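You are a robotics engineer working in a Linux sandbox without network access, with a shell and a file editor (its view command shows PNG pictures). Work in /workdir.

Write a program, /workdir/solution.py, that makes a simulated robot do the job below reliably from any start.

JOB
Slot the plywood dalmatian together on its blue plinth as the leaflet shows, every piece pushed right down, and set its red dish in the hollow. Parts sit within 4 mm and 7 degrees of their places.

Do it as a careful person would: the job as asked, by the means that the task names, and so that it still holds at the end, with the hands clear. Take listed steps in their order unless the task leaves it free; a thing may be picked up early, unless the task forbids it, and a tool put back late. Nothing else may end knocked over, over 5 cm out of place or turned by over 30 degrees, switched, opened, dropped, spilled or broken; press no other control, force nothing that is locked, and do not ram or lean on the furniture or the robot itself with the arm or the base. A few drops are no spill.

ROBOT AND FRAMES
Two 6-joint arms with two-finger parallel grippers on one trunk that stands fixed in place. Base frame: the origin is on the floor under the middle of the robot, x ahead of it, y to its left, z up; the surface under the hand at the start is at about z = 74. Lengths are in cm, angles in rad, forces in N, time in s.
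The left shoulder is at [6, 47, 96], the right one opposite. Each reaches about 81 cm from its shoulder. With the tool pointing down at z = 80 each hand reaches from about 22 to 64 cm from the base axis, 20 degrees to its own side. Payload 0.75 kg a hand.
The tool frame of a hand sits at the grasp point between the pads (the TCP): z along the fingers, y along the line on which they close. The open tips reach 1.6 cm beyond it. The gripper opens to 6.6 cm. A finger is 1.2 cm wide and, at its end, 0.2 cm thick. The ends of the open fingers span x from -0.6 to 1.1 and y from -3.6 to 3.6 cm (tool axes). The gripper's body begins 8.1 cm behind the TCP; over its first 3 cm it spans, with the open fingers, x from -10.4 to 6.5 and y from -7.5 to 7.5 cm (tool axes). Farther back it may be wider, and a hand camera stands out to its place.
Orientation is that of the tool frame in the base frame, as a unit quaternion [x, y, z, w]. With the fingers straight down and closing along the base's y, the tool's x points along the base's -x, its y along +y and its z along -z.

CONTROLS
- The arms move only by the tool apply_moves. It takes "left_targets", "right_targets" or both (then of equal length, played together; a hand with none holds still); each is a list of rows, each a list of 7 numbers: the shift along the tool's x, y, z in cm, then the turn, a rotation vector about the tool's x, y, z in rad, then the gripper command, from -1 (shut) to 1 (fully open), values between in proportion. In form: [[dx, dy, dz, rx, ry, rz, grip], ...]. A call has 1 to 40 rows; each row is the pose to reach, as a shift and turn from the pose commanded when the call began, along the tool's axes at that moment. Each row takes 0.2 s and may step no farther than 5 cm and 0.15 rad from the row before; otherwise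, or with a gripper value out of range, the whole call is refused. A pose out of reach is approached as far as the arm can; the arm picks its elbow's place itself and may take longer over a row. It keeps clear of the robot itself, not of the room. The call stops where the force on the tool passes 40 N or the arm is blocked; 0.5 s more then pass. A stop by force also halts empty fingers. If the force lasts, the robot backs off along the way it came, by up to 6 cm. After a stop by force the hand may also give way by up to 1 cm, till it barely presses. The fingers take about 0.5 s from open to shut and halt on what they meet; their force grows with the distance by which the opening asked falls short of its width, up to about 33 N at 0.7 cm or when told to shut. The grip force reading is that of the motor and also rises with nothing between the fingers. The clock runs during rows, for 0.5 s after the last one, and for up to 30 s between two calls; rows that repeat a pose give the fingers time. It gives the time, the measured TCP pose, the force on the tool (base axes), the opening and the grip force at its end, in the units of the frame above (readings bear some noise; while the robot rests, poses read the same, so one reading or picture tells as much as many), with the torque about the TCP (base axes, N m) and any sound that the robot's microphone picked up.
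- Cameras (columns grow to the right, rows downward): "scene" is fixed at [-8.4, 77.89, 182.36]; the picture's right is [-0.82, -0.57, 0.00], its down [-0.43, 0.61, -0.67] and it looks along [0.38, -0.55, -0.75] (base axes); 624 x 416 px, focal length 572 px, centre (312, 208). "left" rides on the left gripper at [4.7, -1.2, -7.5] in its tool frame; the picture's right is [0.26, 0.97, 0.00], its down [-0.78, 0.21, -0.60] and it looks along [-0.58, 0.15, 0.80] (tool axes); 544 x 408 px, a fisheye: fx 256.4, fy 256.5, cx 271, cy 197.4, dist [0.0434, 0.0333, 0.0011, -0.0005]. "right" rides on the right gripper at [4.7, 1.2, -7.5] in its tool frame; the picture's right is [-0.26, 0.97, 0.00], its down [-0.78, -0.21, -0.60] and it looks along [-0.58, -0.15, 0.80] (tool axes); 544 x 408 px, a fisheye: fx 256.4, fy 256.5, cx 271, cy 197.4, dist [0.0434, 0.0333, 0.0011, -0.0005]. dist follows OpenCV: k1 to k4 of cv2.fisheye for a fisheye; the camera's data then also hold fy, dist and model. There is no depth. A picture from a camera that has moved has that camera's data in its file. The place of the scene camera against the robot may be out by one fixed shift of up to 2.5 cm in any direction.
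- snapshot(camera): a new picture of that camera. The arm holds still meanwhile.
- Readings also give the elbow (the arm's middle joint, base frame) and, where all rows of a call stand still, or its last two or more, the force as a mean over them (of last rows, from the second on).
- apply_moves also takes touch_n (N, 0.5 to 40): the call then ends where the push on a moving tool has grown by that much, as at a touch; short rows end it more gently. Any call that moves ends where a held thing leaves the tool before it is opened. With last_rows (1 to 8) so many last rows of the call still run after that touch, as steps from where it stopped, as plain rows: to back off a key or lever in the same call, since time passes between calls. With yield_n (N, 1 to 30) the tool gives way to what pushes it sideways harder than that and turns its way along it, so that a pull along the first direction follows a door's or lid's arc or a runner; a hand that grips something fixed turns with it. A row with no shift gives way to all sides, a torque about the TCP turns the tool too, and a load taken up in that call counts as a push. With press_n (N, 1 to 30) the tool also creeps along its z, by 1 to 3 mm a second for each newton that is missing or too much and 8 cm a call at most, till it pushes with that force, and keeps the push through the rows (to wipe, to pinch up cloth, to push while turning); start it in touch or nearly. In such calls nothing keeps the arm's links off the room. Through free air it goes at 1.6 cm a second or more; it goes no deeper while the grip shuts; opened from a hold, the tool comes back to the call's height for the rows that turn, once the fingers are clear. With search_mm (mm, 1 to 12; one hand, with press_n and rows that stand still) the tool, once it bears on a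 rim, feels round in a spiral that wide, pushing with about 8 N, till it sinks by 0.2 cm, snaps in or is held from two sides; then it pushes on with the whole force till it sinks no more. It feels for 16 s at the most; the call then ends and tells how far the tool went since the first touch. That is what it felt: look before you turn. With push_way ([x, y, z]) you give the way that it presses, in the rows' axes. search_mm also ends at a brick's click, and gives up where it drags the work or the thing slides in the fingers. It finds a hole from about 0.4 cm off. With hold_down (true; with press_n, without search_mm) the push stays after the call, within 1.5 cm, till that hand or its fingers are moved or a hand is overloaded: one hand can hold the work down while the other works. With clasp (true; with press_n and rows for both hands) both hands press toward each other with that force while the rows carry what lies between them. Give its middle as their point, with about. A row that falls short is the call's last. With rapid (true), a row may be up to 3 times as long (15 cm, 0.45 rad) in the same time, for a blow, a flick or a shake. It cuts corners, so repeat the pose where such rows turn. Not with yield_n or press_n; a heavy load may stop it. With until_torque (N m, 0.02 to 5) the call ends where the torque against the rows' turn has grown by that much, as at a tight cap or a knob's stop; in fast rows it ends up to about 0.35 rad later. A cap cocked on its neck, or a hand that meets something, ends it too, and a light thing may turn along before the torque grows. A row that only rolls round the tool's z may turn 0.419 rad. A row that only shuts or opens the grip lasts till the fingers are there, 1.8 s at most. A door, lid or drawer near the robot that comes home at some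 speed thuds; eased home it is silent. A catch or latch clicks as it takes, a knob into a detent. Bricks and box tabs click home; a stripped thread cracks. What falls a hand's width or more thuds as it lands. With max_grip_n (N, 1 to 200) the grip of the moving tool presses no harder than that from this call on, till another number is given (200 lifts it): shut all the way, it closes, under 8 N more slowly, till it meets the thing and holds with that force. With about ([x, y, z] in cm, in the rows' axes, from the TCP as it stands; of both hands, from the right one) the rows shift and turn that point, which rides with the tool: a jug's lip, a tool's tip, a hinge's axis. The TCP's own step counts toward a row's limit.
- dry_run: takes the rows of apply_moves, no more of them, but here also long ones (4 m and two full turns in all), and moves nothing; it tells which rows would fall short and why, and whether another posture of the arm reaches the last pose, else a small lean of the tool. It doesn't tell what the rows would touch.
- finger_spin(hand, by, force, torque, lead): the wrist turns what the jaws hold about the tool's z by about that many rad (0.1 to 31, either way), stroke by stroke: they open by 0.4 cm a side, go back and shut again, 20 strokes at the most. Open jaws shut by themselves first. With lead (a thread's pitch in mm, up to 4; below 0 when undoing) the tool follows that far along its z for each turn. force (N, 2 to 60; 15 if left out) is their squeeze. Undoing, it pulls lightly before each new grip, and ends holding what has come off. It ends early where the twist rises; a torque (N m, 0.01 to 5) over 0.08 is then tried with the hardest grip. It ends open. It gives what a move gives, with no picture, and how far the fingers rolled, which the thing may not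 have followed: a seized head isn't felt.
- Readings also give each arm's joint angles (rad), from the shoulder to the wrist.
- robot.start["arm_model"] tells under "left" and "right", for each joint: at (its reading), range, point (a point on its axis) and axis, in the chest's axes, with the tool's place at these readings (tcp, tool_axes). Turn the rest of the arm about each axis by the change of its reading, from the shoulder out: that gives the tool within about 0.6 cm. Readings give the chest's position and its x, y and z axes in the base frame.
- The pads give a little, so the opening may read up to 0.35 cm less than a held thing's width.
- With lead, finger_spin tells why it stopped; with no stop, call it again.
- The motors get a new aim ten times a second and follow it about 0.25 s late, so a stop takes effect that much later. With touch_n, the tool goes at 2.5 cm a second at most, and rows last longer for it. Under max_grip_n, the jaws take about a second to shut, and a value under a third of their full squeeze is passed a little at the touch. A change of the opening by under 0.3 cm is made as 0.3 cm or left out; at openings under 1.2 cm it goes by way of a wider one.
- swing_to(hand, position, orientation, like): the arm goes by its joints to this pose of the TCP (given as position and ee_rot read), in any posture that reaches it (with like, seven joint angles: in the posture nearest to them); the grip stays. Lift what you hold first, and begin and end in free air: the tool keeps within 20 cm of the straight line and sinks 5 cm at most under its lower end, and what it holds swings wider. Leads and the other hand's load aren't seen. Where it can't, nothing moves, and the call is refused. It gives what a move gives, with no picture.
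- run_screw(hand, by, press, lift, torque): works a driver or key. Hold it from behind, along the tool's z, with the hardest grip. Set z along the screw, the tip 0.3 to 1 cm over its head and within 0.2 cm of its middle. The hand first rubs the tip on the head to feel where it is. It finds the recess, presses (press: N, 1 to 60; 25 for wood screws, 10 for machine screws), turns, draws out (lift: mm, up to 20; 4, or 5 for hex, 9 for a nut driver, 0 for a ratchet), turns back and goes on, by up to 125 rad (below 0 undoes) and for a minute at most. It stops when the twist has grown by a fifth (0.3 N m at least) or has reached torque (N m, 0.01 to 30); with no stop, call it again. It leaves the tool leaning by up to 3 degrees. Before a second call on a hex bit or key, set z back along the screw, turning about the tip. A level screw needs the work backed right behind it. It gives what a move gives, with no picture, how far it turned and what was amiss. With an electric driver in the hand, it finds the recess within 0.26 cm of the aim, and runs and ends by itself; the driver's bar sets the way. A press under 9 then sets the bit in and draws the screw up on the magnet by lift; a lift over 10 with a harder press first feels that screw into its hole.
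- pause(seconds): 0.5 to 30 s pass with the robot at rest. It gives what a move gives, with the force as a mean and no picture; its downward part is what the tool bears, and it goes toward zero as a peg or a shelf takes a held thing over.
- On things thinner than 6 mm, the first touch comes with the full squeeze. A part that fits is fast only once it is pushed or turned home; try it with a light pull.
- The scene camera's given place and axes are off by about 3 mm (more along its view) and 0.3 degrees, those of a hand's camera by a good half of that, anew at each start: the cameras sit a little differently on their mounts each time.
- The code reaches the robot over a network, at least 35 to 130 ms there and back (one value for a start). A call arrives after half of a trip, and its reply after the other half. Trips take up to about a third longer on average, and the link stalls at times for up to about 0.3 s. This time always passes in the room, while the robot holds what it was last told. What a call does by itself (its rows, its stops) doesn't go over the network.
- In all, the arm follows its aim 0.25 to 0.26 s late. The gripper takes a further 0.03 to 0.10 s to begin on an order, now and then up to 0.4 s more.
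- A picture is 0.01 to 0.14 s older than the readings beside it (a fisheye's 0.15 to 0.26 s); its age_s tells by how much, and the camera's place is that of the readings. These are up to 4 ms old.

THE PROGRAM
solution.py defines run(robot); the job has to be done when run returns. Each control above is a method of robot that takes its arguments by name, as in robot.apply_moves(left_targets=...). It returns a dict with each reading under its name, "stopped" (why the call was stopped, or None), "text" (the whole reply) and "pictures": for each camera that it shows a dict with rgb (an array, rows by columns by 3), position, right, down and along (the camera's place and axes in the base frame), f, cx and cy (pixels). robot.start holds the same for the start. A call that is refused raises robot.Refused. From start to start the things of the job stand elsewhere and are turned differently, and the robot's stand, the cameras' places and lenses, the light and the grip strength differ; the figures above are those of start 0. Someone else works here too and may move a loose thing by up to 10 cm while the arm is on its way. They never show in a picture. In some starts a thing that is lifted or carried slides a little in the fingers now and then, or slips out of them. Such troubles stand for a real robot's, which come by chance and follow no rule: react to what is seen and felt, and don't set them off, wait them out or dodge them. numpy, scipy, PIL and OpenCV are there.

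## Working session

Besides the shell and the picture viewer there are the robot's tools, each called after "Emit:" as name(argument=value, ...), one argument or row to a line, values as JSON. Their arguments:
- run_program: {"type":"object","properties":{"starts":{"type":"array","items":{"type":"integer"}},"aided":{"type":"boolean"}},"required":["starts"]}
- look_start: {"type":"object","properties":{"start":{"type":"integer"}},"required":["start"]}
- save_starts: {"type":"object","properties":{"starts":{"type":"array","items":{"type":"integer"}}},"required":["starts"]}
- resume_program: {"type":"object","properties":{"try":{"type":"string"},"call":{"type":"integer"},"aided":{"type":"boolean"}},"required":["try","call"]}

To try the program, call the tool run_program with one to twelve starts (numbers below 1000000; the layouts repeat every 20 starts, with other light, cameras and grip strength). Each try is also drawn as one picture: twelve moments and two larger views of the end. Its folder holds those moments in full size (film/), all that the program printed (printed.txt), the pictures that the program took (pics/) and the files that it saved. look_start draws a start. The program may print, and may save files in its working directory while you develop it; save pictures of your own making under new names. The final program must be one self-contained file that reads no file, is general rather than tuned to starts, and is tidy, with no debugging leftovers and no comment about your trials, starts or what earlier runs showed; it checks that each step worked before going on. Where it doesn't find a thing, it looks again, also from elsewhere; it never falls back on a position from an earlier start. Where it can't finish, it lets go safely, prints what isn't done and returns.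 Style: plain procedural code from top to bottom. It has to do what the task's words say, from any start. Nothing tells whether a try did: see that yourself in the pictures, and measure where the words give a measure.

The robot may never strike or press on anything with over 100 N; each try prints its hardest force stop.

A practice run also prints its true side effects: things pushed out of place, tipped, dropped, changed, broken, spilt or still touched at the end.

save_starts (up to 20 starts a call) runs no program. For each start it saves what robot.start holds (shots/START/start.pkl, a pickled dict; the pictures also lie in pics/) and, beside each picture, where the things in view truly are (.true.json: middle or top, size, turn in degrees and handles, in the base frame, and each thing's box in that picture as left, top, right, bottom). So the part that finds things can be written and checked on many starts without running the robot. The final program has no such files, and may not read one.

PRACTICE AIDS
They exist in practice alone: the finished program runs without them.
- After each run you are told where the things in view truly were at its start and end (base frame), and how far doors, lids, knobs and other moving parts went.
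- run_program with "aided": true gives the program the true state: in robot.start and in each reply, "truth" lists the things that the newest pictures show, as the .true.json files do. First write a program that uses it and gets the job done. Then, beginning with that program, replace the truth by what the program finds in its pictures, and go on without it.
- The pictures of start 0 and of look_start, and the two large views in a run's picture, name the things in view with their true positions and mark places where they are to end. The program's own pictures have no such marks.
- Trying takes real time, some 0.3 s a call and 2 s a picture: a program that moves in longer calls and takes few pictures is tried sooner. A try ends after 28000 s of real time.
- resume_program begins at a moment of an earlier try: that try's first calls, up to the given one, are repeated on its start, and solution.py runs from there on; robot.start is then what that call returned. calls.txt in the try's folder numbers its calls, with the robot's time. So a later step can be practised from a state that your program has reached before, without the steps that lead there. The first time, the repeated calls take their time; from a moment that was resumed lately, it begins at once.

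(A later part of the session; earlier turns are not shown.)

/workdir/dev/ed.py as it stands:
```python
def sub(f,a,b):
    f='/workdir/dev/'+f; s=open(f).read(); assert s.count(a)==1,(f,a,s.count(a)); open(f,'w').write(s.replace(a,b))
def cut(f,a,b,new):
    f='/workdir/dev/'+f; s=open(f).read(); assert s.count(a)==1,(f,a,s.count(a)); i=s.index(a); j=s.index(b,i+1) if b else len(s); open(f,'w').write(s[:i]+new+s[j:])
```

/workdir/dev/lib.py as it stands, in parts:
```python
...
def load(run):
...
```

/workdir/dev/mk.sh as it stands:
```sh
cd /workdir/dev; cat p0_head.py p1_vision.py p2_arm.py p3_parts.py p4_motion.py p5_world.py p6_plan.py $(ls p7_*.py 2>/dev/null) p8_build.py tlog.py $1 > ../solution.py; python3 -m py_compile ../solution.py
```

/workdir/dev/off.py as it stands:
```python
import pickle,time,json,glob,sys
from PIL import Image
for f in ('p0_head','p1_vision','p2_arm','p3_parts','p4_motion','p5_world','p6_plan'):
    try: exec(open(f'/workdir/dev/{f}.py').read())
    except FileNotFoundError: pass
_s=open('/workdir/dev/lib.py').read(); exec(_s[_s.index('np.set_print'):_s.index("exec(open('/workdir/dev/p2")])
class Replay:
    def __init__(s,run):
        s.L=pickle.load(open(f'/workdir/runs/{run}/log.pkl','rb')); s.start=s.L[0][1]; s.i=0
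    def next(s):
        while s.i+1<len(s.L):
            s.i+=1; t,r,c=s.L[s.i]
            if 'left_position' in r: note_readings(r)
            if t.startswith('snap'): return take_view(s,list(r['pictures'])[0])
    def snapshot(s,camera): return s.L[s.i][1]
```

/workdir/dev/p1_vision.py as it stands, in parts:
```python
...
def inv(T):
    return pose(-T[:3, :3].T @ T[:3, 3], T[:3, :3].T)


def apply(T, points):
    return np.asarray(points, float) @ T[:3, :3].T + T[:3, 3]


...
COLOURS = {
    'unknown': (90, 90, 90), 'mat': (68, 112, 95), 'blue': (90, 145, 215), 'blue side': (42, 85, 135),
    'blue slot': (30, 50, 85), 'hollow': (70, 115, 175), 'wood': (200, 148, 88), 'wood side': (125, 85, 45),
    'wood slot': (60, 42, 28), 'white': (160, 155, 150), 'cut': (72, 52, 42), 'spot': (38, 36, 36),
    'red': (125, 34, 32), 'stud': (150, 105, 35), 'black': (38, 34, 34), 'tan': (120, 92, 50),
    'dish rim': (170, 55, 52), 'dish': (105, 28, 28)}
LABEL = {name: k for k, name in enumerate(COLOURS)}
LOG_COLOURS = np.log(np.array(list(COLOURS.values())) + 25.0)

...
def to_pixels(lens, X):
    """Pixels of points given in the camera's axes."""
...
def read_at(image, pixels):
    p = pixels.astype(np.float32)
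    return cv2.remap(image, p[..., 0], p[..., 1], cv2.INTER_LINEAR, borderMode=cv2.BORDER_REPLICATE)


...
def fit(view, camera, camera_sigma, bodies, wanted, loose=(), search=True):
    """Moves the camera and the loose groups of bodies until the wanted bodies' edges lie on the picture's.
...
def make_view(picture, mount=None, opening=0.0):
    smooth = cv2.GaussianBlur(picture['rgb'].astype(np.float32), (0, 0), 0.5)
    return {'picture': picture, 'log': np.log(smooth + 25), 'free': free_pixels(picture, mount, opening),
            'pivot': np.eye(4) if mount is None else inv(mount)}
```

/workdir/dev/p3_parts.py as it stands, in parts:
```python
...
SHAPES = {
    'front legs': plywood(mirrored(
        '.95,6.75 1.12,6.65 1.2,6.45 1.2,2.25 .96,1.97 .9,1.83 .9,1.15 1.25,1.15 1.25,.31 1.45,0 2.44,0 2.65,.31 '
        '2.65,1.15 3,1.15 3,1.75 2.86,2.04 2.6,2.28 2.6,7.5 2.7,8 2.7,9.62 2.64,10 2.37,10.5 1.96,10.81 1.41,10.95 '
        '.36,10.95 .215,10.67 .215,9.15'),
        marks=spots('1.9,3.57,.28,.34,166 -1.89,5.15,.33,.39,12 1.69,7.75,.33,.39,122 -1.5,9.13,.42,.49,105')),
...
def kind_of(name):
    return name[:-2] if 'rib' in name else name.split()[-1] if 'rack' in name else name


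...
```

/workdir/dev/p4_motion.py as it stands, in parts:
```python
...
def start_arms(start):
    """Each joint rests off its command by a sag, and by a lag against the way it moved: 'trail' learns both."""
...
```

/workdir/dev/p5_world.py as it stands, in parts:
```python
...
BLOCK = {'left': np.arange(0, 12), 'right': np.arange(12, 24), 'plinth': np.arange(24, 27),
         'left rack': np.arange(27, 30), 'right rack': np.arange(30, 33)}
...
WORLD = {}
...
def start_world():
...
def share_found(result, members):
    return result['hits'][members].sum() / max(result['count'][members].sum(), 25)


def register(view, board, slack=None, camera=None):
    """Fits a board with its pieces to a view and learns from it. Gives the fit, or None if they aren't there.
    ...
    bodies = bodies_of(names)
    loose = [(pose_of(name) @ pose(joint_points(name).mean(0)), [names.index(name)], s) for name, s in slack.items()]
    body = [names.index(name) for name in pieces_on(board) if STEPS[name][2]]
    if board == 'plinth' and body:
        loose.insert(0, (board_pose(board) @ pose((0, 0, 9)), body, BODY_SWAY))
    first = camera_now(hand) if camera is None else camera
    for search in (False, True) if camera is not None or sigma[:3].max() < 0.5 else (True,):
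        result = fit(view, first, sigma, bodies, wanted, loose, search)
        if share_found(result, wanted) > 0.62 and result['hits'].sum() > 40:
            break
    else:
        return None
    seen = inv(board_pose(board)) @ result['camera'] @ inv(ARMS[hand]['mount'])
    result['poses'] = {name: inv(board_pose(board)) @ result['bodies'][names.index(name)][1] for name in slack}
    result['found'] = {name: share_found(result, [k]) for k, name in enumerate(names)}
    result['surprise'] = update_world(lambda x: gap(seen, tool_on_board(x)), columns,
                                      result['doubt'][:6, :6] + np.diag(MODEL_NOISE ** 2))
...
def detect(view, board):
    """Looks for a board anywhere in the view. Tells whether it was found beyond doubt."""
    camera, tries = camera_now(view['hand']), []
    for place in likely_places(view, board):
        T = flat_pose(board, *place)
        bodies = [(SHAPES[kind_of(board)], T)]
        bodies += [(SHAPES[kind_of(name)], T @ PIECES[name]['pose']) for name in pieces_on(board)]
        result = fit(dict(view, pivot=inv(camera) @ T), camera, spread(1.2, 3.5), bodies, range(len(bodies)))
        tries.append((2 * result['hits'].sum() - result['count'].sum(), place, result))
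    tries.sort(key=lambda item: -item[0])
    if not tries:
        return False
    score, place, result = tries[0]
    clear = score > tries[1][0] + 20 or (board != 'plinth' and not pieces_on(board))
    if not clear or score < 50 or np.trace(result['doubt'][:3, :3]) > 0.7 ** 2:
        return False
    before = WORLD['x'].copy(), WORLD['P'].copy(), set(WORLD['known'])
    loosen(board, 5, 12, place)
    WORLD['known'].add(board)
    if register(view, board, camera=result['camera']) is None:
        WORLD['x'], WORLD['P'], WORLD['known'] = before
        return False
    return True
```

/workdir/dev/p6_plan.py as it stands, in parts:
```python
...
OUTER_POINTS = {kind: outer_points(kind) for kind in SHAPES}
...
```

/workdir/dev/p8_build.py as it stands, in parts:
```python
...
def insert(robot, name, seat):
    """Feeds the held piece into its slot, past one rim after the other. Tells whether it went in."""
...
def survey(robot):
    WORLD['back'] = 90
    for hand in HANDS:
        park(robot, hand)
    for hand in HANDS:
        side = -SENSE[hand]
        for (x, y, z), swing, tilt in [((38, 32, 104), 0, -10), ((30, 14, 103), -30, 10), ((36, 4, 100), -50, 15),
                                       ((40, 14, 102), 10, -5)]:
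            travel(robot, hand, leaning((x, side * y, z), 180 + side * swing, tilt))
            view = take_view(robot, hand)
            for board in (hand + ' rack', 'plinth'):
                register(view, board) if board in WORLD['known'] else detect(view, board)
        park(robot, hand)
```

View /tmp/x.png

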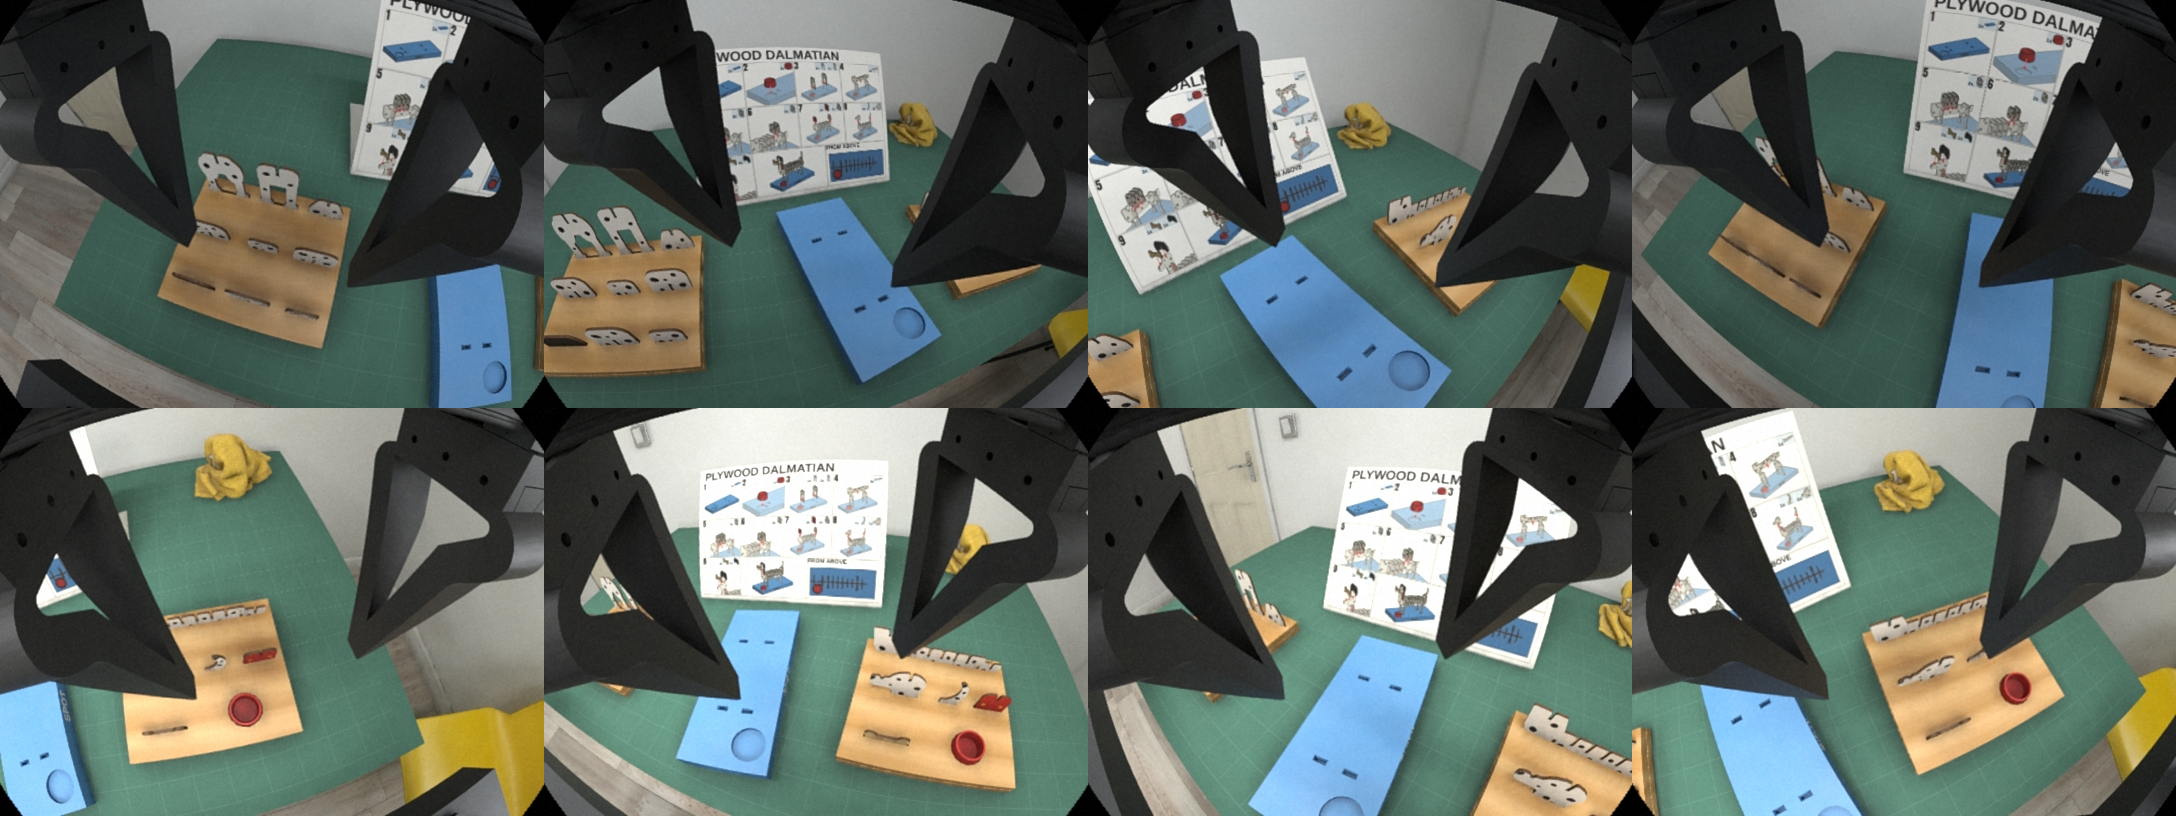

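```bash
cd /workdir; for r in 004_start3 005_start3 007_start3 008_start3 010_start3; do echo == $r; head -c 2500 runs/$r/printed.txt; ls runs/$r | tr '\n' ' '; done; for t in t2 t3 t5 t6; do echo "#### $t"; cat dev/$t.py | head -60; done
```

```text
== 004_start3
 right cmd [ 30. -25. 105.] err [ 0.07  0.22 -0.29] rot [ 0.34  0.23 -0.23] F [3.5, 4.6, 1.1] w 6.6 0.0 None
every row is in reach
 left cmd [65.03 12.32 95.21] err [-0.23 -0.14 -0.37] rot [ 0.06  0.62 -0.24] F [-8.3, 4.3, 0.4] w 6.6 0.1 None
 left cmd [60.78 12.32 87.85] err [ 0.32  0.19 -1.3 ] rot [0.74 1.13 0.01] F [8.3, -4.4, -3.0] w 6.6 0.0 None
 left cmd [57.38 11.97 82.68] err [0.12 0.3  0.05] rot [-0.09  0.18  0.17] F [-6.6, 4.7, 1.3] w 6.6 0.1 None
 left cmd [ 35.  30. 100.] err [ 0.13 -0.59 -0.03] rot [-0.11  0.   -0.8 ] F [4.0, -2.5, -0.1] w 6.6 0.0 None
 right cmd [64.85 -2.83 95.21] err [-0.08  0.24 -0.33] rot [-0.2   0.76  0.23] F [-10.1, -7.6, -1.6] w 6.6 0.0 None
 right cmd [ 64.85 -12.83  95.21] err [ 0.19  0.03 -1.28] rot [ 0.12  1.15 -0.1 ] F [9.1, 6.1, -0.9] w 6.6 0.1 None
 right cmd [ 60.6  -12.83  87.85] err [ 0.13 -0.33 -1.22] rot [-0.31  0.95 -0.2 ] F [6.2, 4.0, -3.0] w 6.6 0.1 None
 right cmd [60.6  -2.83 87.85] err [ 0.07 -0.28 -0.19] rot [ 0.09  0.35 -0.19] F [-7.9, -6.7, 1.5] w 6.6 0.0 None
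 right cmd [57.22 -2.54 82.68] err [ 0.28 -0.42 -0.14] rot [-0.03  0.54 -0.6 ] F [-9.4, -8.5, 0.8] w 6.6 0.1 None
 right cmd [ 57.22 -12.54  82.68] err [-0.28  0.09 -1.03] rot [-0.54  1.25 -0.2 ] F [7.0, 5.7, -3.5] w 6.6 0.0 None
 right cmd [ 35. -30. 100.] err [ 0.13  0.34 -0.35] rot [0.46 0.   0.57] F [4.4, 2.4, 0.5] w 6.6 0.0 None
 left cmd [41.18 38.42 84.5 ] err [ 0.17 -0.89  0.27] rot [-0.93 -0.54 -0.26] F [1.0, -1.3, 3.1] w 6.6 0.1 None
 left cmd [41.18 30.42 84.5 ] err [-0.06 -0.08  0.12] rot [-0.36 -0.11  0.1 ] F [-4.1, 2.2, 0.4] w 6.6 0.2 None
 left cmd [41.18 23.42 84.5 ] err [-0.07  0.17  0.04] rot [-0.22 -0.13  0.01] F [-3.1, 3.8, 1.3] w 6.6 0.2 None
 left cmd [33.68 24.42 84.5 ] err [ 0.29  0.15 -0.05] rot [ 0.19 -0.18  0.22] F [2.8, -3.0, -2.7] w 6.6 0.1 None
 left cmd [33.68 31.42 84.5 ] err [ 0.08 -0.47 -0.01] rot [-0.34 -0.11 -0.01] F [2.8, -3.5, -2.3] w 6.6 0.1 None
 left cmd [33.68 38.42 84.5 ] err [ 0.08 -0.55 -0.19] rot [-0.65  0.04 -0.09] F [3.8, -1.9, -1.6] w 6.6 0.1 None
 left cmd [26.18 38.42 84.5 ] err [ 0.46 -0.32 -0.02] rot [-0.57 -0.67  0.18] F [3.4, -0.2, -2.0] w 6.6 0.1 None
 left cmd [26.18 31.42 84.5 ] err [-0.11  0.23 -0.06] rot [-0.3  -0.48  0.12] F [-2.2, 3.2, 0.8] w 6.6 0.0 None
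 left cmd [26.18 24.42 84.5 ] err [0.13 0.24 0.09] rot [-0.04 -0.63 -0.05] F [-1.8, 3.9, 1.3] w 6.6 0.0 None
 left cmd [ 30.  30. 100.] err [-0.13  0.01 -0.28] rot [-0.23 -0.23 -0.34] F [-4.1, 1.0, -1.8] w 6.6 0.1 None
 right cmd calls.txt film film.png log.pkl pics printed.txt solution.py == 005_start3
UNREACHABLE  left [37.32905288 -0.88331513 91.49960734] 62.008349099405606
['clock: 46.1', 'left_gripper_width: 6.6', 'left_grasp_force: 0.1', 'right_gripper_width: 6.6', 'right_grasp_force: 0.2', 'right hand out of reach, approached as far as the arm can: row 10 (row 10: joint 6 at its end (1 is at the shoulder); short by 0.1 cm and 0.052 rad)']
f left cmd [40.  6. 90.] err [ 0.14  0.3  -0.05] rot [ 0.21 -0.09  0.33] F [-6.8, 7.7, -0.2] w 6.6 0.1 None
grip hind legs left cmd [46.74 38.84 86.4 ] err [ 0.15 -0.35  0.42] rot [-0.73 -0.57 -0.16] F [0.4, -1.0, 4.7] w 0.34 26.7 None
lift left cmd [46.74 38.84 89.4 ] err [-0.44 -0.22 -0.94] rot [-0.41  1.38 -0.16] F [0.5, -0.2, -3.4] w 0.34 27.3 None
['clock: 126.5', 'left_gripper_width: 0.34', 'left_grasp_force: 27.3', 'right_gripper_width: 6.6', 'right_grasp_force: 0.0', 'right hand out of reach, approached as far as the arm can: row 12 (row 12: the arm would meet the other arm; short by 2.0 cm and 0.122 rad)']
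['clock: 127.3', 'left_gripper_width: 0.34', 'left_grasp_force: 27.5', 'right_gripper_width: 6.6', 'right_grasp_force: 0.1', 'right hand out of reach, approached as far as the arm can: row 1 (row 1: the arm would meet the other arm; short by 2.0 cm and 0.122 rad)']
['clock: 128.1', 'left_gripper_width: 0.34', 'left_grasp_force: 27.2', 'right_gripper_width: 6.6', 'right_grasp_force: 0.1', 'right hand out of reach, approached as far as the arm can: row 1 (row 1: the arm would meet the other arm; short by 0.6 cm and 0.087 rad)']
grip front legs left cmd [46.79 30.76 86.4 ] err [ 0.23 -0.56  0.52] rot [-0.65 -0.49 -0.08] F [1.1, 0.0, 5.7] w 0.34 26.9 None
lift left cmd [46.79 30.76 89.4 ] err [-0.3  -0.06 -0.98] rot [ 0.24  1.38 -0.  ] F [1.3, -0.2, -3.0] w 0.33 27.0 None
['clock: 156.7', 'left_gripper_width: 0.32', 'left_grasp_force: 26.8', 'right_gripper_width: 6.6', 'right_grasp_force: 0.1', 'right hand out of reach, approached as far as the arm can: row 11 (row 11: the arm would meet the other arm; short by 0.4 cm and 0.017 rad)']
['clock: 157.5', 'left_gripper_width: 0.32', 'left_grasp_force: 26.8', 'right_gripper_width: 6.6', 'right_grasp_force: 0.1', 'right hand out of reach, approached as far as the arm can: row 1 (row 1: the arm would meet the other arm; short by 2.1 cm and 0.122 rad)']
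['clock: 158.4', 'left_gripper_width: 0.32', 'left_grasp_force: 27.1', 'right_gripper_width: 6.6', 'right_grasp_force: 0.0', 'right hand out of reach, approached as far as the arm can: row 1 (row 1: the arm would mecalls.txt film film.png log.pkl pics printed.txt solution.py == 007_start3
[0.26, 0.12, 0.12, 0.2] [-2.  9. -4.  4.  3. -0.] [ 4. 15. 12. -2.  2.  3.]
[0.22, 0.11, 0.12, 0.17] [-1.  7.  0.  2.  2. -5.] [ 5. 14. 10.  5.  0.  7.]
[0.15, 0.18, 0.1, 0.16] [ 0.  7.  1.  1.  5. -3.] [ 5. 14. 10.  3.  3.  3.]
[0.06, 0.36, 0.16, 0.15] [ 1.  7. -1.  1.  9. -1.] [ 5. 14.  5.  3. -3.  4.]
[0.19, 0.13, 0.18, 0.08] [-3.  7.  2.  5.  4. -3.] [ 5. 14.  5.  1. -1.  2.]
[0.16, 0.09, 0.1, 0.3] [-3.  6.  2.  3.  3. -2.] [ 5. 15.  9. -2.  3.  1.]
[0.18, 0.18, 0.13, 0.13] [ 1.  7. -2. -2.  5. -2.] [ 5. 15.  8. -0. -1.  3.]
[0.13, 0.15, 0.16, 0.15] [-1.  7.  1. -1.  3. -3.] [ 5. 15.  9. -1.  2. -0.]
[0.15, 0.05, 0.18, 0.07] [-2.  5.  4.  1.  1.  4.] [ 5. 14.  8. -4.  3. -1.]
[0.19, 0.12, 0.15, 0.11] [-1.  5.  2. -3.  4. -0.] [ 5. 13.  6. -1. -1.  1.]
[0.18, 0.27, 0.11, 0.13] [-2.  8.  1. -1. -0.  0.] [ 5. 14.  6. -2. -1.  2.]
[0.16, 0.27, 0.15, 0.19] [ 1.  9. -2.  0.  5.  0.] [ 4. 13.  6.  2. -3.  1.]
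[0.29, 0.06, 0.05, 0.06] [ 1.  9. -3.  1. 11. -3.] [ 4. 15. 10.  3.  0.  4.]
[0.37, 0.15, 0.28, 0.35] [ 0.  7. -1. -2.  2. -2.] [ 6. 12.  5. -0. -1.  3.]
[0.33, 0.16, 0.04, 0.17] [ -1.   6.  -1.  11.   1. -10.] [ 5. 12.  7.  8. -0.  4.]
[0.13, 0.23, 0.04, 0.15] [ -2.   6.  -1.  11.   5. -10.] [ 5. 11.  6.  0.  3.  4.]
[0.28, 0.13, 0.28, 0.28] [ -3.   0.   3.  15.   1. -11.] [ 5. 10.  8.  2.  5.  4.]
[0.23, 0.32, 0.32, 0.11] [ -0.   1.   9.  16.  -3. -11.] [5. 9. 8. 1. 3. 3.]
[0.21, 0.13, 0.11, 0.09] [-3.  5.  6. 13. -2. -9.] [ 6. 11. 10.  1.  1.  3.]
[0.09, 0.05, 0.13, 0.18] [-1.  4.  7. 13. -2. -4.] [ 6. 11.  9.  2. -1.  2.]
[0.16, 0.13, 0.24, 0.08] [ 0.  3.  7. 13.  2. -5.] [ 6. 11. 10.  2.  0.  2.]
[0.12, 0.13, 0.24, 0.06] [-3.  3.  9. 13. -0. -9.] [ 5. 12. 11.  2.  2.  6.]
[0.17, 0.14, 0.21, 0.1] [ 0.  6.  3. 12.  1. -6.] [ 7. 12. 10.  1.  2.  3.]
[0.1, 0.13, 0.06, 0.04] [ 1.  6.  3. 11.  0. -3.] [ 5. 11.  9. -1.  1.  1.]
[0.1, 0.13, 0.08, 0.1] [ 0.  4.  5. 13. -5. -5.] [ 5. 10. 10. -0.  4.  3.]
[0.16, 0.2, 0.21, 0.33] [ -1.   3.   6.  15.  -0. -10.] [ 5.  9.  5. -1. -0. -2.]
[0.08, 0.1, 0.06, 0.07] [ -5.   4.   4.  16.   5. -11.] [5. 9. 6. 0. 0. 1.]
[0.35, 0.19, 0.1, 0.2] [-0.  4. -1. 13.  3. -9.] [ 6.  9.  6.  2. -1.  2.]
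{'name': 'blue dog plinth', 'centre': [41.6, 0.6, 75.4], 'size': [30.0, 13.0, 2.8], 'yaw': 2.0, 'tilt': 0, 'foot_top_z': [74.0, 76.8]}
3.0 [0.21 0.33 3.52] [-0.9, -1.0, 3.0]
2.6 [0.26 0.44 3.29] [-0.9, 0.7, 2.1]
2.2 [0.28 0.45 2.96] [0.4, 0.3, 2.3]
1.8 [0.27 0.46 2.52] [0.5, -0.3, 2.2]
1.4 [0.32 0.52 2.27] [-0.7, -1.5, 5.6]
1.0 [0calls.txt film film.png log.pkl pics printed.txt solution.py == 008_start3
3.0 [0.26 0.11 3.74] [-1.9, -3.5, 1.4]
2.6 [0.26 0.11 3.22] [-2.4, -2.7, 0.8]
2.2 [0.28 0.18 2.79] [-0.2, -1.7, 1.6]
1.8 [0.25 0.12 2.25] [-2.5, -2.2, 1.4]
1.4 [0.34 0.31 2.1 ] [0.6, 1.6, 2.4]
1.0 [0.35 0.31 1.64] [0.2, 1.0, 1.8]
open [0.09 0.32 1.63] [-1.5, -1.7, 5.2] 3.84 0.1 ([41.7, 0.4, 75.4], 3.0, 0)
turn [41.6  0.6] 11 ([41.7, 0.3, 75.4], 4.0, 0) lag [-0.55 -0.04 -0.54 -0.38 -0.8   0.46] [1.3, 1.9, 4.6] [0.04, 0.15, -0.04] 6.59
turn [41.6  0.6] 19 ([41.7, 0.3, 75.4], 4.0, 0) lag [-0.38  0.87 -0.52 -0.72 -1.08 -0.26] [1.9, 8.2, 4.0] [0.09, 0.12, -0.1] 6.6
turn [41.6  0.6] 28 ([41.7, 0.3, 75.4], 4.0, 0) lag [-0.53  1.22 -0.5  -0.53 -1.09 -0.52] [0.4, 7.4, 4.0] [0.11, 0.19, 0.0] 6.6
turn [41.6  0.6] 36 ([41.7, 0.0, 75.4], 5.0, 0) lag [-0.82  1.44 -0.47 -0.55 -1.43 -0.8 ] [0.9, 9.6, 2.8] [0.07, 0.13, -0.15] 6.6
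back [41.6  0.6] 28 ([41.7, 0.0, 75.4], 5.0, 0) lag [-0.24 -0.22 -0.51 -0.27 -0.24 -0.01] [-0.9, -1.7, 5.5] [0.08, 0.2, 0.1] 6.59
back [41.6  0.6] 19 ([41.7, 0.0, 75.4], 5.0, 0) lag [-0.31 -0.9  -0.54  0.18 -0.18  0.46] [-2.1, -7.2, 5.5] [0.01, 0.11, 0.11] 6.56
back [41.6  0.6] 11 ([41.7, 0.0, 75.4], 5.0, 0) lag [-0.51 -0.73 -0.54  0.22 -0.41  0.57] [-2.6, -7.6, 5.3] [0.09, 0.03, 0.09] 6.56
back [41.6  0.6] 2 ([41.6, 0.6, 75.4], 3.0, 0) lag [-0.5  -1.   -0.6   0.49 -0.15  0.19] [-3.2, -12.2, 7.8] [0.22, 0.07, 0.17] 6.5
side [41.53  2.6 ] 2 ([41.6, 1.8, 75.4], -2.0, 0) lag [-0.44 -0.94 -0.61  0.62 -0.24  0.3 ] [-4.9, -15.1, 9.8] [0.31, 0.14, 0.2] 6.47
side [41.46  4.6 ] 2 ([41.7, 3.1, 75.4], -6.0, 0) lag [-0.57 -0.91 -0.63  0.51 -0.26  0.3 ] [-5.0, -13.7, 9.4] [0.23, 0.1, 0.11] 6.49
side [41.39  6.6 ] 2 ([41.8, 4.3, 75.4], -10.0, 0) lag [-0.74 -0.92 -0.65  0.51 -0.26  0.55] [-4.4, -14.0, 8.3] [0.27, 0.13, 0.09] 6.49
fwd [43.39  6.67] 2 ([42.0, 4.7, 75.4], -12.0, 0) lag [ 0.59  0.38 -0.65  0.43  0.19 -1.09] [-8.1, -15.5, 8.4] [0.21, 0.02, 0.22] 6.5
fwd [45.39  6.74] 2 ([42.4, 5.2, 75.4], -14.0, 0) lag [ 1.65  1.55 -0.67 -0.1   0.56 -2.25] [-12.6, -14.8, 8.5] [0.27, 0.1, 0.29] 6.56
push [-9.94 -8.57  1.58] [-1.0, 0.3, 2.4] ([42.8, 5.3, 75.4], -14.0, 0)
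push [-9.67 -7.67  1.22] [-4.3, -7.5, 2.6] ([42.8, 5.3, 75.4], -14.0, 0)
push [-9.54 -6.9   1.4 ] [-6.7, -12.0, 7.2] ([42.9, 5.6, 75.4], -15.0, 0)
push [-9.47 -5.89  1.41] [-6.5, -13.2, 8.8] ([43.2, 6.3, 75.4], -16.0, 0)
push [-9.32 -4.89  1.42] [-6.7, -14.1, 7.5] ([43.5, 7.1, 75.4], -18.0, 0)
push [-9.31 -3.93  1.4 ] [-6.5, -11.8, 7.7] ([43.8, 7.7, 75.4], -19.0, 0)
push [-9.28 -3.15  1.4 ] [-9.3, -20.calls.txt film film.png log.pkl pics printed.txt solution.py == 010_start3
calls.txt debug.txt film film.png fits.pkl log.pkl pics printed.txt solution.py #### t2
def run(robot):
    note(robot.start,'start')
    for h in HANDS: ARM[h]['cmd']=ARM[h]['q'].copy()
    goto(robot,'left',leaning((30,40,100),180,0),1)
    h='right'; a=ARM[h]
    def plinth():
        P=truth(robot.snapshot(camera='scene'),'blue dog plinth')[0]; return pose(P['centre'],turn('z',P['yaw'])),(P['centre'],P['yaw'],P['tilt'])
    B,_=plinth(); p=apply(B,(-11.17,-3.29,1.4)); az=200
    goto(robot,h,leaning(p+(0,0,6),az,0),-1)
    for z in np.arange(3,0.7,-.4):
        r=goto(robot,h,leaning(p+(0,0,z),az,0),-1,hold=2); print(round(z,1),a['read'][:3,3]-p,r['right_force'])
    T=leaning(p+(0,0,z),az,0)
    r=goto(robot,h,T,1,hold=5); print('open',a['read'][:3,3]-p,r['right_force'],r['right_gripper_width'],r['right_grasp_force'],plinth()[1])
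    note(robot.snapshot(camera=h),'snap in hollow')
    B0=B
    for name,d in [('turn',(0,0,0,0,0,.15))]*4+[('back',(0,0,0,0,0,-.15))]*4+[('side',(0,2,0,0,0,0))]*3+[('fwd',(2,0,0,0,0,0))]*2:
        B=B@nudge(np.array(d,float))
        r=goto(robot,h,B@inv(B0)@T,1,step=.7,hold=2)
        print(name,B[:2,3],round(np.degrees(np.arctan2(B[1,0],B[0,0]))),plinth()[1],'lag',gap(chain(h,a['cmd'])[0],a['read'])*[1,1,1,57,57,57],r['right_force'],r['right_wrist_torque'],r['right_gripper_width'])
    T=chain(h,a['cmd'])[0]; goto(robot,h,T,-1,hold=3); T[2,3]+=6; goto(robot,h,T,-1)
    B,_=plinth()
    goto(robot,h,leaning(apply(B,(-10,-9,6)),270,15),-1)
    for v in (-9,-7.5,-6.5,-5.5,-4.5,-3.5,-2.5,-1.5):
        r=goto(robot,h,leaning(apply(B,(-10,v,1.0)),270,15),-1,step=.7,hold=2); print('push',apply(inv(B),a['read'][:3,3]),r['right_force'],plinth()[1])
    T=chain(h,a['cmd'])[0]; T[2,3]+=6; goto(robot,h,T,-1)
    pickle.dump(LOG,open('log.pkl','wb'))
#### t3

def main(robot):
    start_arms(robot.start)
    for h in HANDS: follow(robot,h,[joints_for(h,leaning((24,-38*SENSE[h],106),180,0))])
    for h in HANDS:
        s=-SENSE[h]
        for p,b,t in [((38,32,104),180,-10),((30,14,103),180-30,10),((36,4,100),180-50,15),((40,14,102),180+10,-5),((24,38,106),180,0)]:
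            T=leaning((p[0],s*p[1],p[2]),180+s*(b-180),t)
            follow(robot,h,[joints_for(h,T)]); print(h,round(stretch(h,T),1),ARMS[h]['read'][:3,3]-T[:3,3],ARMS[h]['trail'].T*1e3)
            robot.snapshot(camera=h)
#### t5

def Q(h): return np.array(LAST[h+'_joint angles'])[[0,1,3,4,5,6]]
def main(robot):
    start_arms(robot.start); start_world(); WORLD['back']=90
    rng=np.random.default_rng(0); R={}
    for h in HANDS: follow(robot,h,[joints_for(h,leaning((24,-38*SENSE[h],104),180,0))])
    h='right'; q0=joints_for(h,leaning((38.7,0,90),180,25)); ARMS[h]['grip']=0
    follow(robot,h,[q0])
    def rec(k): R.setdefault(k,[]).append((ARMS[h]['command'].copy(),Q(h),ARMS[h]['read'][:3,3].copy()))
    L=np.array([5,12,9,5,4,6])*1e-3
    # staircases, one joint at a time
    for j in range(6):
        c=q0.copy()
        for s in [1]*12+[-1]*14+[1]*10:
            c=c.copy(); c[j]+=s*L[j]*0.4; send(robot,h,[c]); rec(('stair',j))
    # decaying dither
    for amp,n,hold in ((2.0,12,1),(2.0,10,2),(1.5,16,2)):
        for t in range(14):
            c=q0+rng.normal(size=6)*0.004
            rows=[]
            for k in range(n): rows+=[c+L*amp*(1-k/n)*(-1)**k]*hold
            send(robot,h,rows+[c]); rec(('dither',amp,n,hold))
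    # back off and approach slowly
    for back,n in ((0.02,2),(0.02,8),(0.01,8)):
        for t in range(14):
            c=q0+rng.normal(size=6)*0.004
            b=c-2*L-back
            send(robot,h,[b,b,b]+list(np.linspace(b,c,n+1)[1:])+[c]); rec(('approach',back,n))
    pickle.dump(R,open('R.pkl','wb'))
#### t6

def main(robot):
    start_arms(robot.start); start_world(); survey(robot)
    V=[]
    for hand in HANDS:
        rack=hand+' rack'
        for u in (-7,0,7):
            for v in (9,2,-5):
                B=board_pose(rack); p=apply(B,(u,v,0)); p[2]=88 if v<9 else 90
                best=max((spare_reach(hand,leaning(p,b,t))-abs(b)/20-abs(t)/5,b,t) for b in (-60,-40,-20,0,20,40,60) for t in (0,-10,-20))
                T=leaning(p,best[1],best[2])
                if spare_reach(hand,T)<0: continue
                travel(robot,hand,T); view=take_view(robot,hand); r=register(view,rack)
                DEBUG('back',view,r,best)
                if r: V.append((view['picture'],view['free'],r['camera'],{n:pose_of(n) for n in pieces_on(rack)}))
        park(robot,hand)
    pickle.dump(V,open('V.pkl','wb'))
```

```bash
cd /workdir; tail -5 runs/008_start3/printed.txt; grep -n "push\|^top\|drag" runs/007_start3/printed.txt | head -40;  grep -n -B2 -A25 "push" runs/007_start3/solution.py | tail -50
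```

```text
push [-9.47 -5.89  1.41] [-6.5, -13.2, 8.8] ([43.2, 6.3, 75.4], -16.0, 0)
push [-9.32 -4.89  1.42] [-6.7, -14.1, 7.5] ([43.5, 7.1, 75.4], -18.0, 0)
push [-9.31 -3.93  1.4 ] [-6.5, -11.8, 7.7] ([43.8, 7.7, 75.4], -19.0, 0)
push [-9.28 -3.15  1.4 ] [-9.3, -20.7, 10.0] ([44.0, 8.3, 75.4], -20.0, 0)
push [-9.07 -2.29  1.39] [-8.9, -21.4, 11.3] ([44.4, 9.0, 75.4], -21.0, 0)
38:drag 1 [0.88 1.78 2.27] [-4.1, -12.5, 19.9] {'name': 'blue dog plinth', 'centre': [41.6, 0.6, 75.4], 'size': [30.0, 13.0, 2.8], 'yaw': 2.0, 'tilt': 0, 'foot_top_z': [74.0, 76.8]}
39:drag 2 [1.28 3.17 2.26] [-3.9, -13.0, 19.1] {'name': 'blue dog plinth', 'centre': [41.6, 0.6, 75.4], 'size': [30.0, 13.0, 2.8], 'yaw': 2.0, 'tilt': 0, 'foot_top_z': [74.0, 76.8]}
40:drag 3 [1.55 4.41 2.23] [-3.0, -13.8, 19.0] {'name': 'blue dog plinth', 'centre': [41.6, 0.6, 75.4], 'size': [30.0, 13.0, 2.8], 'yaw': 2.0, 'tilt': 0, 'foot_top_z': [74.0, 76.8]}
41:drag 4 [1.69 5.85 2.26] [-3.1, -13.1, 18.2] {'name': 'blue dog plinth', 'centre': [41.6, 0.6, 75.4], 'size': [30.0, 13.0, 2.8], 'yaw': 2.0, 'tilt': 0, 'foot_top_z': [74.0, 76.8]}
53:drag 1 [0.41 0.91 2.32] [0.7, 6.4, 18.4] {'name': 'blue dog plinth', 'centre': [41.6, 0.6, 75.4], 'size': [30.0, 13.0, 2.8], 'yaw': 2.0, 'tilt': 0, 'foot_top_z': [74.0, 76.8]}
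54:drag 2 [ 0.3  -0.02  2.33] [2.6, 11.7, 15.6] {'name': 'blue dog plinth', 'centre': [41.6, 0.5, 75.4], 'size': [30.0, 13.0, 2.8], 'yaw': 2.0, 'tilt': 0, 'foot_top_z': [74.0, 76.8]}
55:drag 3 [ 0.24 -2.14  1.71] [0.1, 8.8, 12.9] {'name': 'blue dog plinth', 'centre': [41.6, 0.5, 75.4], 'size': [30.0, 13.0, 2.8], 'yaw': 3.0, 'tilt': 0, 'foot_top_z': [74.0, 76.8]}
56:drag 4 [ 0.23 -3.33  1.71] [1.2, 10.1, 13.5] {'name': 'blue dog plinth', 'centre': [41.6, 0.5, 75.4], 'size': [30.0, 13.0, 2.8], 'yaw': 3.0, 'tilt': 0, 'foot_top_z': [74.0, 76.8]}
```

```bash
cd /workdir; tail -12 runs/014_start3/debug.txt; OUT=/tmp/c.png python3 dev/replay.py 014_start3 3 313; ls /tmp/rp
```

```text
down 0.85 [[0.01 0.08 0.99]] [0.5, 1.7, 3.3]
down 0.00 [[ 0.16 -0.03  0.09]] [1.2, 2.5, 2.0]
press [[0.31 0.14 0.01]] [0.8, 1.9, 6.6]
relaxed [[ 0.04 -0.08  0.04]] [2.9, 4.1, 0.1]
placed #302 [1303/1778 s4 d[0.04 0.03 0.04 0.79 1.47 0.6 ]] [ 0.02 -0.03  0.06  0.01 -0.27 -0.07]
===== rump (35, 4.5, array([-1.08,  5.41,  0.  ])) 562.70 303
rack #305 [201/237 s3 d[0.09 0.05 0.03 0.37 0.31 0.69]]
at grip [-0.12 -0.13  0.03  0.89 -0.18  0.28]
opening 0.32
  held #311 [73/109 s0 d[0.07 0.02 0.1  0.34 1.28 0.36]] 8 0.66 [-0.02 -0.02 -0.06  0.03 -0.15 -0.13]
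  held #313 [87/105 s0 d[0.08 0.02 0.1  0.29 1.28 0.38]] 1 0.82 [-0.03 -0.02  0.03 -0.19 -0.05 -0.16]
  dog None #313
313 False sig [0. 0. 0. 0. 0. 0.] 87/105 [-0. -0. -0. -0.  0.  0.]
313 False sig [0.24 0.23 0.23 0.66 0.66 0.66] 45/46 75/107 8/8 15/56 54/119 39/98 71/131 85/133 169/249 0/0 0/0 [ 0.1  -0.14  0.15 -0.2  -0.39 -0.26]
313 True sig [0.24 0.23 0.23 0.66 0.66 0.66] 45/46 75/107 8/8 15/57 54/119 39/98 71/132 84/133 169/249 0/0 0/0 [ 0.1  -0.14  0.15 -0.19 -0.38 -0.26]
args_28_1.pkl
args_313_1.pkl
args_313_11.pkl
debug.txt
rec.pkl
state_122.pkl
state_156.pkl
state_20.pkl
state_46.pkl
state_67.pkl
state_85.pkl
```

```bash
cd /workdir; python3 -c "
from PIL import Image; import pickle,numpy as np,cv2
L=pickle.load(open('runs/014_start3/log.pkl','rb'))
a=np.array(Image.open('/tmp/c.png')); b=cv2.resize(list(L[313][1]['pictures'].values())[0]['rgb'][:300],None,fx=3,fy=3,interpolation=cv2.INTER_CUBIC)
Image.fromarray(np.concatenate([a[:,500:1400],b[:,500:1400]],1)).save('/tmp/x.png')"
```

```text
(no output)
```

View /tmp/x.png

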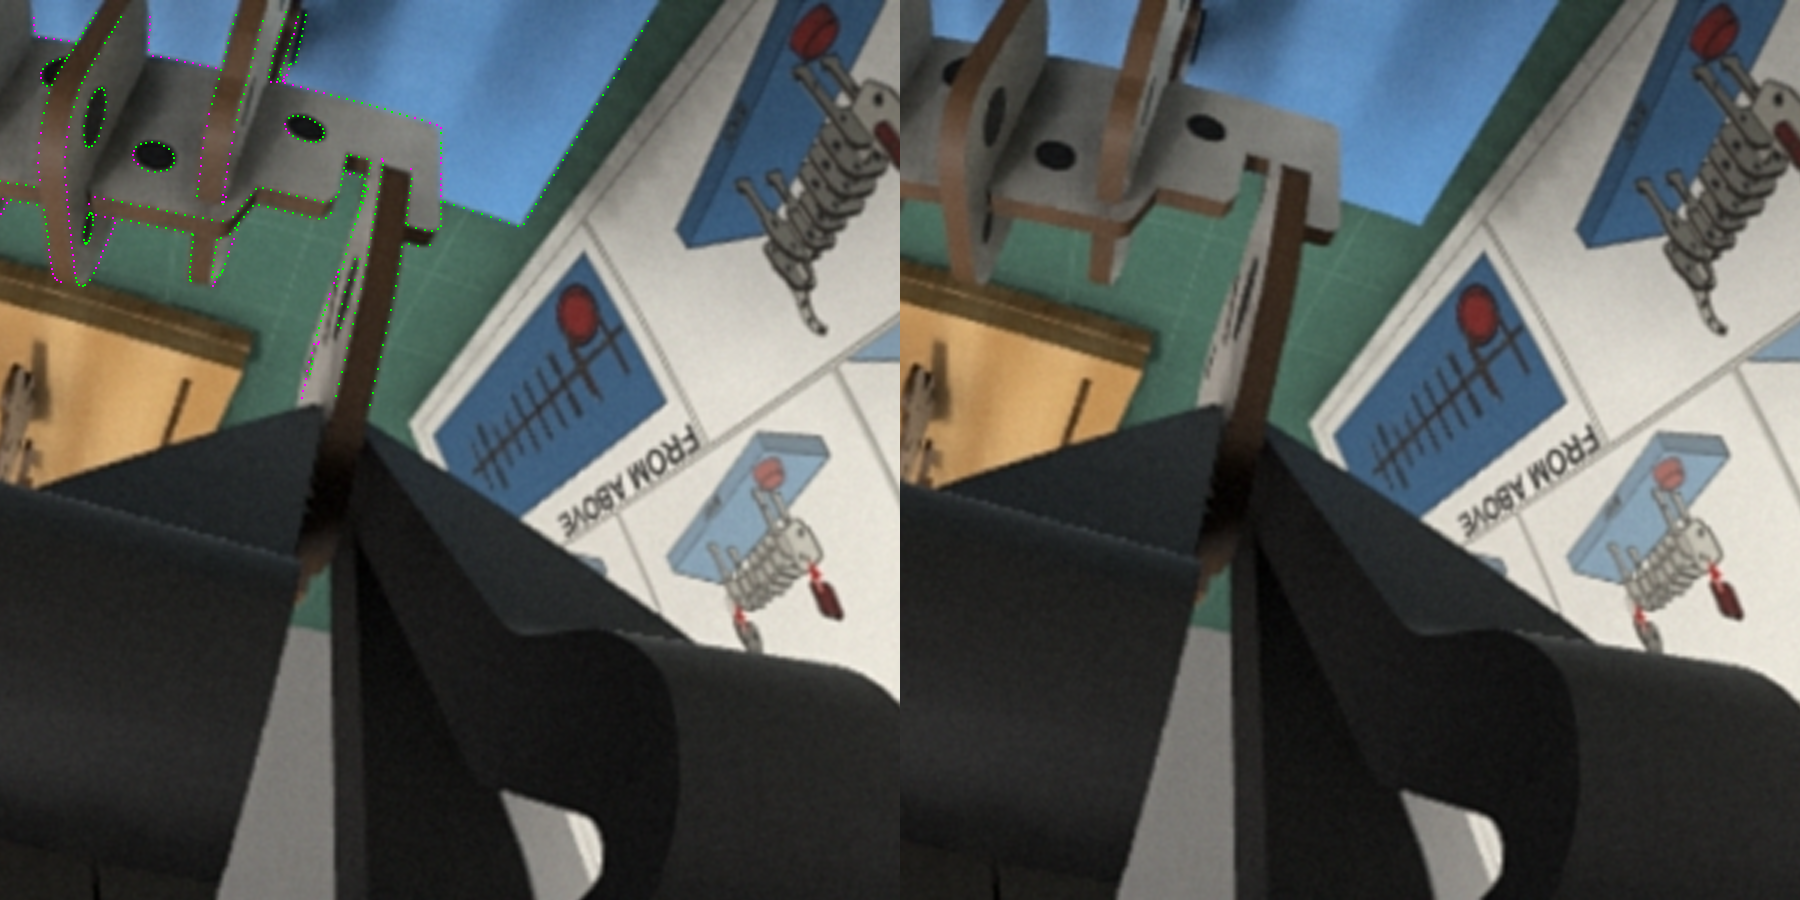

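```bash
cd /workdir/dev; cat > /tmp/e.py <<'E'
import sys; sys.path.insert(0,'/workdir/dev')
from ed import *
sub('p1_vision.py',"'white': (160, 155, 150), 'cut': (72, 52, 42)","'white': (140, 137, 132), 'cut': (92, 66, 50)")
sub('p1_vision.py',"LOG_COLOURS = np.log(np.array(list(COLOURS.values())) + 25.0)","""SHADE = np.eye(3) - 0.5 / 3


def tone(rgb):
    \"\"\"Colours on a log scale on which brightness, which shadows change, counts less than hue.\"\"\"
    return (np.log(rgb + 25.0) @ SHADE * 1.5).astype(np.float32)


LOG_COLOURS = tone(np.array(list(COLOURS.values())))""")
sub('p1_vision.py',"'log': np.log(smooth + 25)","'log': tone(smooth)")
sub('p5_world.py',"share_found(result, wanted) > 0.62","share_found(result, wanted) > 0.55")
sub('p5_world.py',"""        bodies = [(SHAPES[kind_of(board)], T)]
""","""        pixels = to_pixels(view['picture'], apply(inv(camera) @ T, OUTER_POINTS[kind_of(board)]))
        if read_at(view['free'].astype(np.float32), pixels[None]).mean() < 0.8:
            return False
        bodies = [(SHAPES[kind_of(board)], T)]
""")
sub('p8_build.py',"register(view, board) if board in WORLD['known'] else detect(view, board)","(board in WORLD['known'] and register(view, board)) or detect(view, board)")
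E
python3 /tmp/e.py; cat > /tmp/a.py <<'E'
exec(open('/workdir/dev/off.py').read())
a=pickle.load(open('/tmp/rp/args_313_11.pkl','rb')); v=a[0]; v['log']=make_view(v['picture'])['log']
r=fit(v,*a[1:]); print(r['hits'].sum(),r['count'].sum(),r['hits'],r['count'])
for run in ('014_start25','009_start11','009_start12','009_start22','009_start7'):
  R=Replay(run); start_arms(R.start); start_world(); WORLD['back']=90
  for k in range(8):
    v=R.next(); hand=v['hand']; o=[]
    for board in (hand+' rack','plinth'):
        r=board in WORLD['known'] and register(v,board)
        o.append(f"{int(r['hits'].sum())}/{r['count'].sum()}" if r else f'det {detect(v,board)}')
    print(run,k,hand,o,WORLD['x'][BLOCK['plinth']]*[1,1,57.3])
E
python3 /tmp/a.py
```

```text
578.0 952 [ 44.  79.   9.  17.  55.  42.  65.  88. 179.   0.   0.   0.   0.   0.   0.   0.   0.   0.] [ 46 111   9  56 118  99 131 135 247   0   0   0   0   0   0   0   0   0]
014_start25 0 left ['det True', 'det False'] [0. 0. 0.]
014_start25 1 left ['1559/1643', 'det True'] [43.71  2.75  9.61]
014_start25 2 left ['144/148', '332/346'] [43.74  2.7   9.5 ]
014_start25 3 left ['588/614', '278/280'] [43.79  2.63  9.45]
014_start25 4 right ['det False', '137/159'] [43.72  2.56  9.38]
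014_start25 5 right ['det True', '371/395'] [43.51  2.33  9.21]
014_start25 6 right ['525/587', '301/359'] [43.39  2.19  9.08]
014_start25 7 right ['842/913', '214/238'] [43.46  2.22  9.24]
009_start11 0 left ['det True', 'det False'] [0. 0. 0.]
009_start11 1 left ['1159/1244', 'det True'] [ 45.82  14.66 225.9 ]
009_start11 2 left ['det False', '267/296'] [ 45.82  14.7  226.1 ]
009_start11 3 left ['300/344', '258/313'] [ 45.94  14.34 225.7 ]
009_start11 4 left ['1291/1449', '153/165'] [ 45.91  14.38 225.98]
009_start11 5 right ['det False', '59/84'] [ 45.95  14.45 226.07]
009_start11 6 right ['det True', 'det False'] [ 45.86  14.31 225.91]
009_start11 7 right ['863/954', '245/303'] [ 45.87  14.26 225.94]
009_start12 0 left ['det True', 'det False'] [0. 0. 0.]
009_start12 1 left ['741/874', 'det True'] [ 52.14   2.82 211.1 ]
009_start12 2 left ['357/376', '326/389'] [ 52.18   2.66 211.16]
009_start12 3 left ['661/744', '253/353'] [ 52.28   2.82 211.37]
009_start12 4 left ['1125/1419', '43/65'] [ 52.28   2.71 211.31]
009_start12 5 right ['det False', '136/138'] [ 52.43   2.85 211.48]
009_start12 6 right ['det False', '279/302'] [ 52.72   3.12 211.86]
009_start12 7 right ['det False', '297/329'] [ 52.8    3.24 211.97]
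009_start22 0 left ['det True', 'det False'] [0. 0. 0.]
009_start22 1 left ['1038/1162', 'det True'] [ 49.43   0.03 261.8 ]
009_start22 2 left ['533/568', '417/440'] [ 49.43   0.01 261.57]
009_start22 3 left ['820/928', '339/371'] [ 49.46   0.01 261.52]
009_start22 4 left ['862/1082', '97/112'] [ 49.45   0.04 261.58]
009_start22 5 right ['det True', '151/181'] [ 49.57   0.17 261.73]
009_start22 6 right ['713/842', '353/359'] [ 49.72   0.36 261.88]
009_start22 7 right ['399/437', '415/424'] [ 49.66   0.32 261.81]
009_start7 0 left ['det True', 'det False'] [0. 0. 0.]
009_start7 1 left ['1284/1635', 'det True'] [ 43.92   4.7  338.09]
009_start7 2 left ['144/147', '229/258'] [ 43.93   4.68 337.76]
009_start7 3 left ['489/598', '179/190'] [ 43.94   4.83 337.84]
009_start7 4 left ['940/1289', '86/127'] [ 43.93   4.85 338.23]
009_start7 5 right ['det True', '165/168'] [ 44.12   4.94 338.47]
009_start7 6 right ['885/1042', '301/311'] [ 44.16   4.95 338.54]
009_start7 7 right ['392/455', '382/427'] [ 44.2    5.01 338.61]
```

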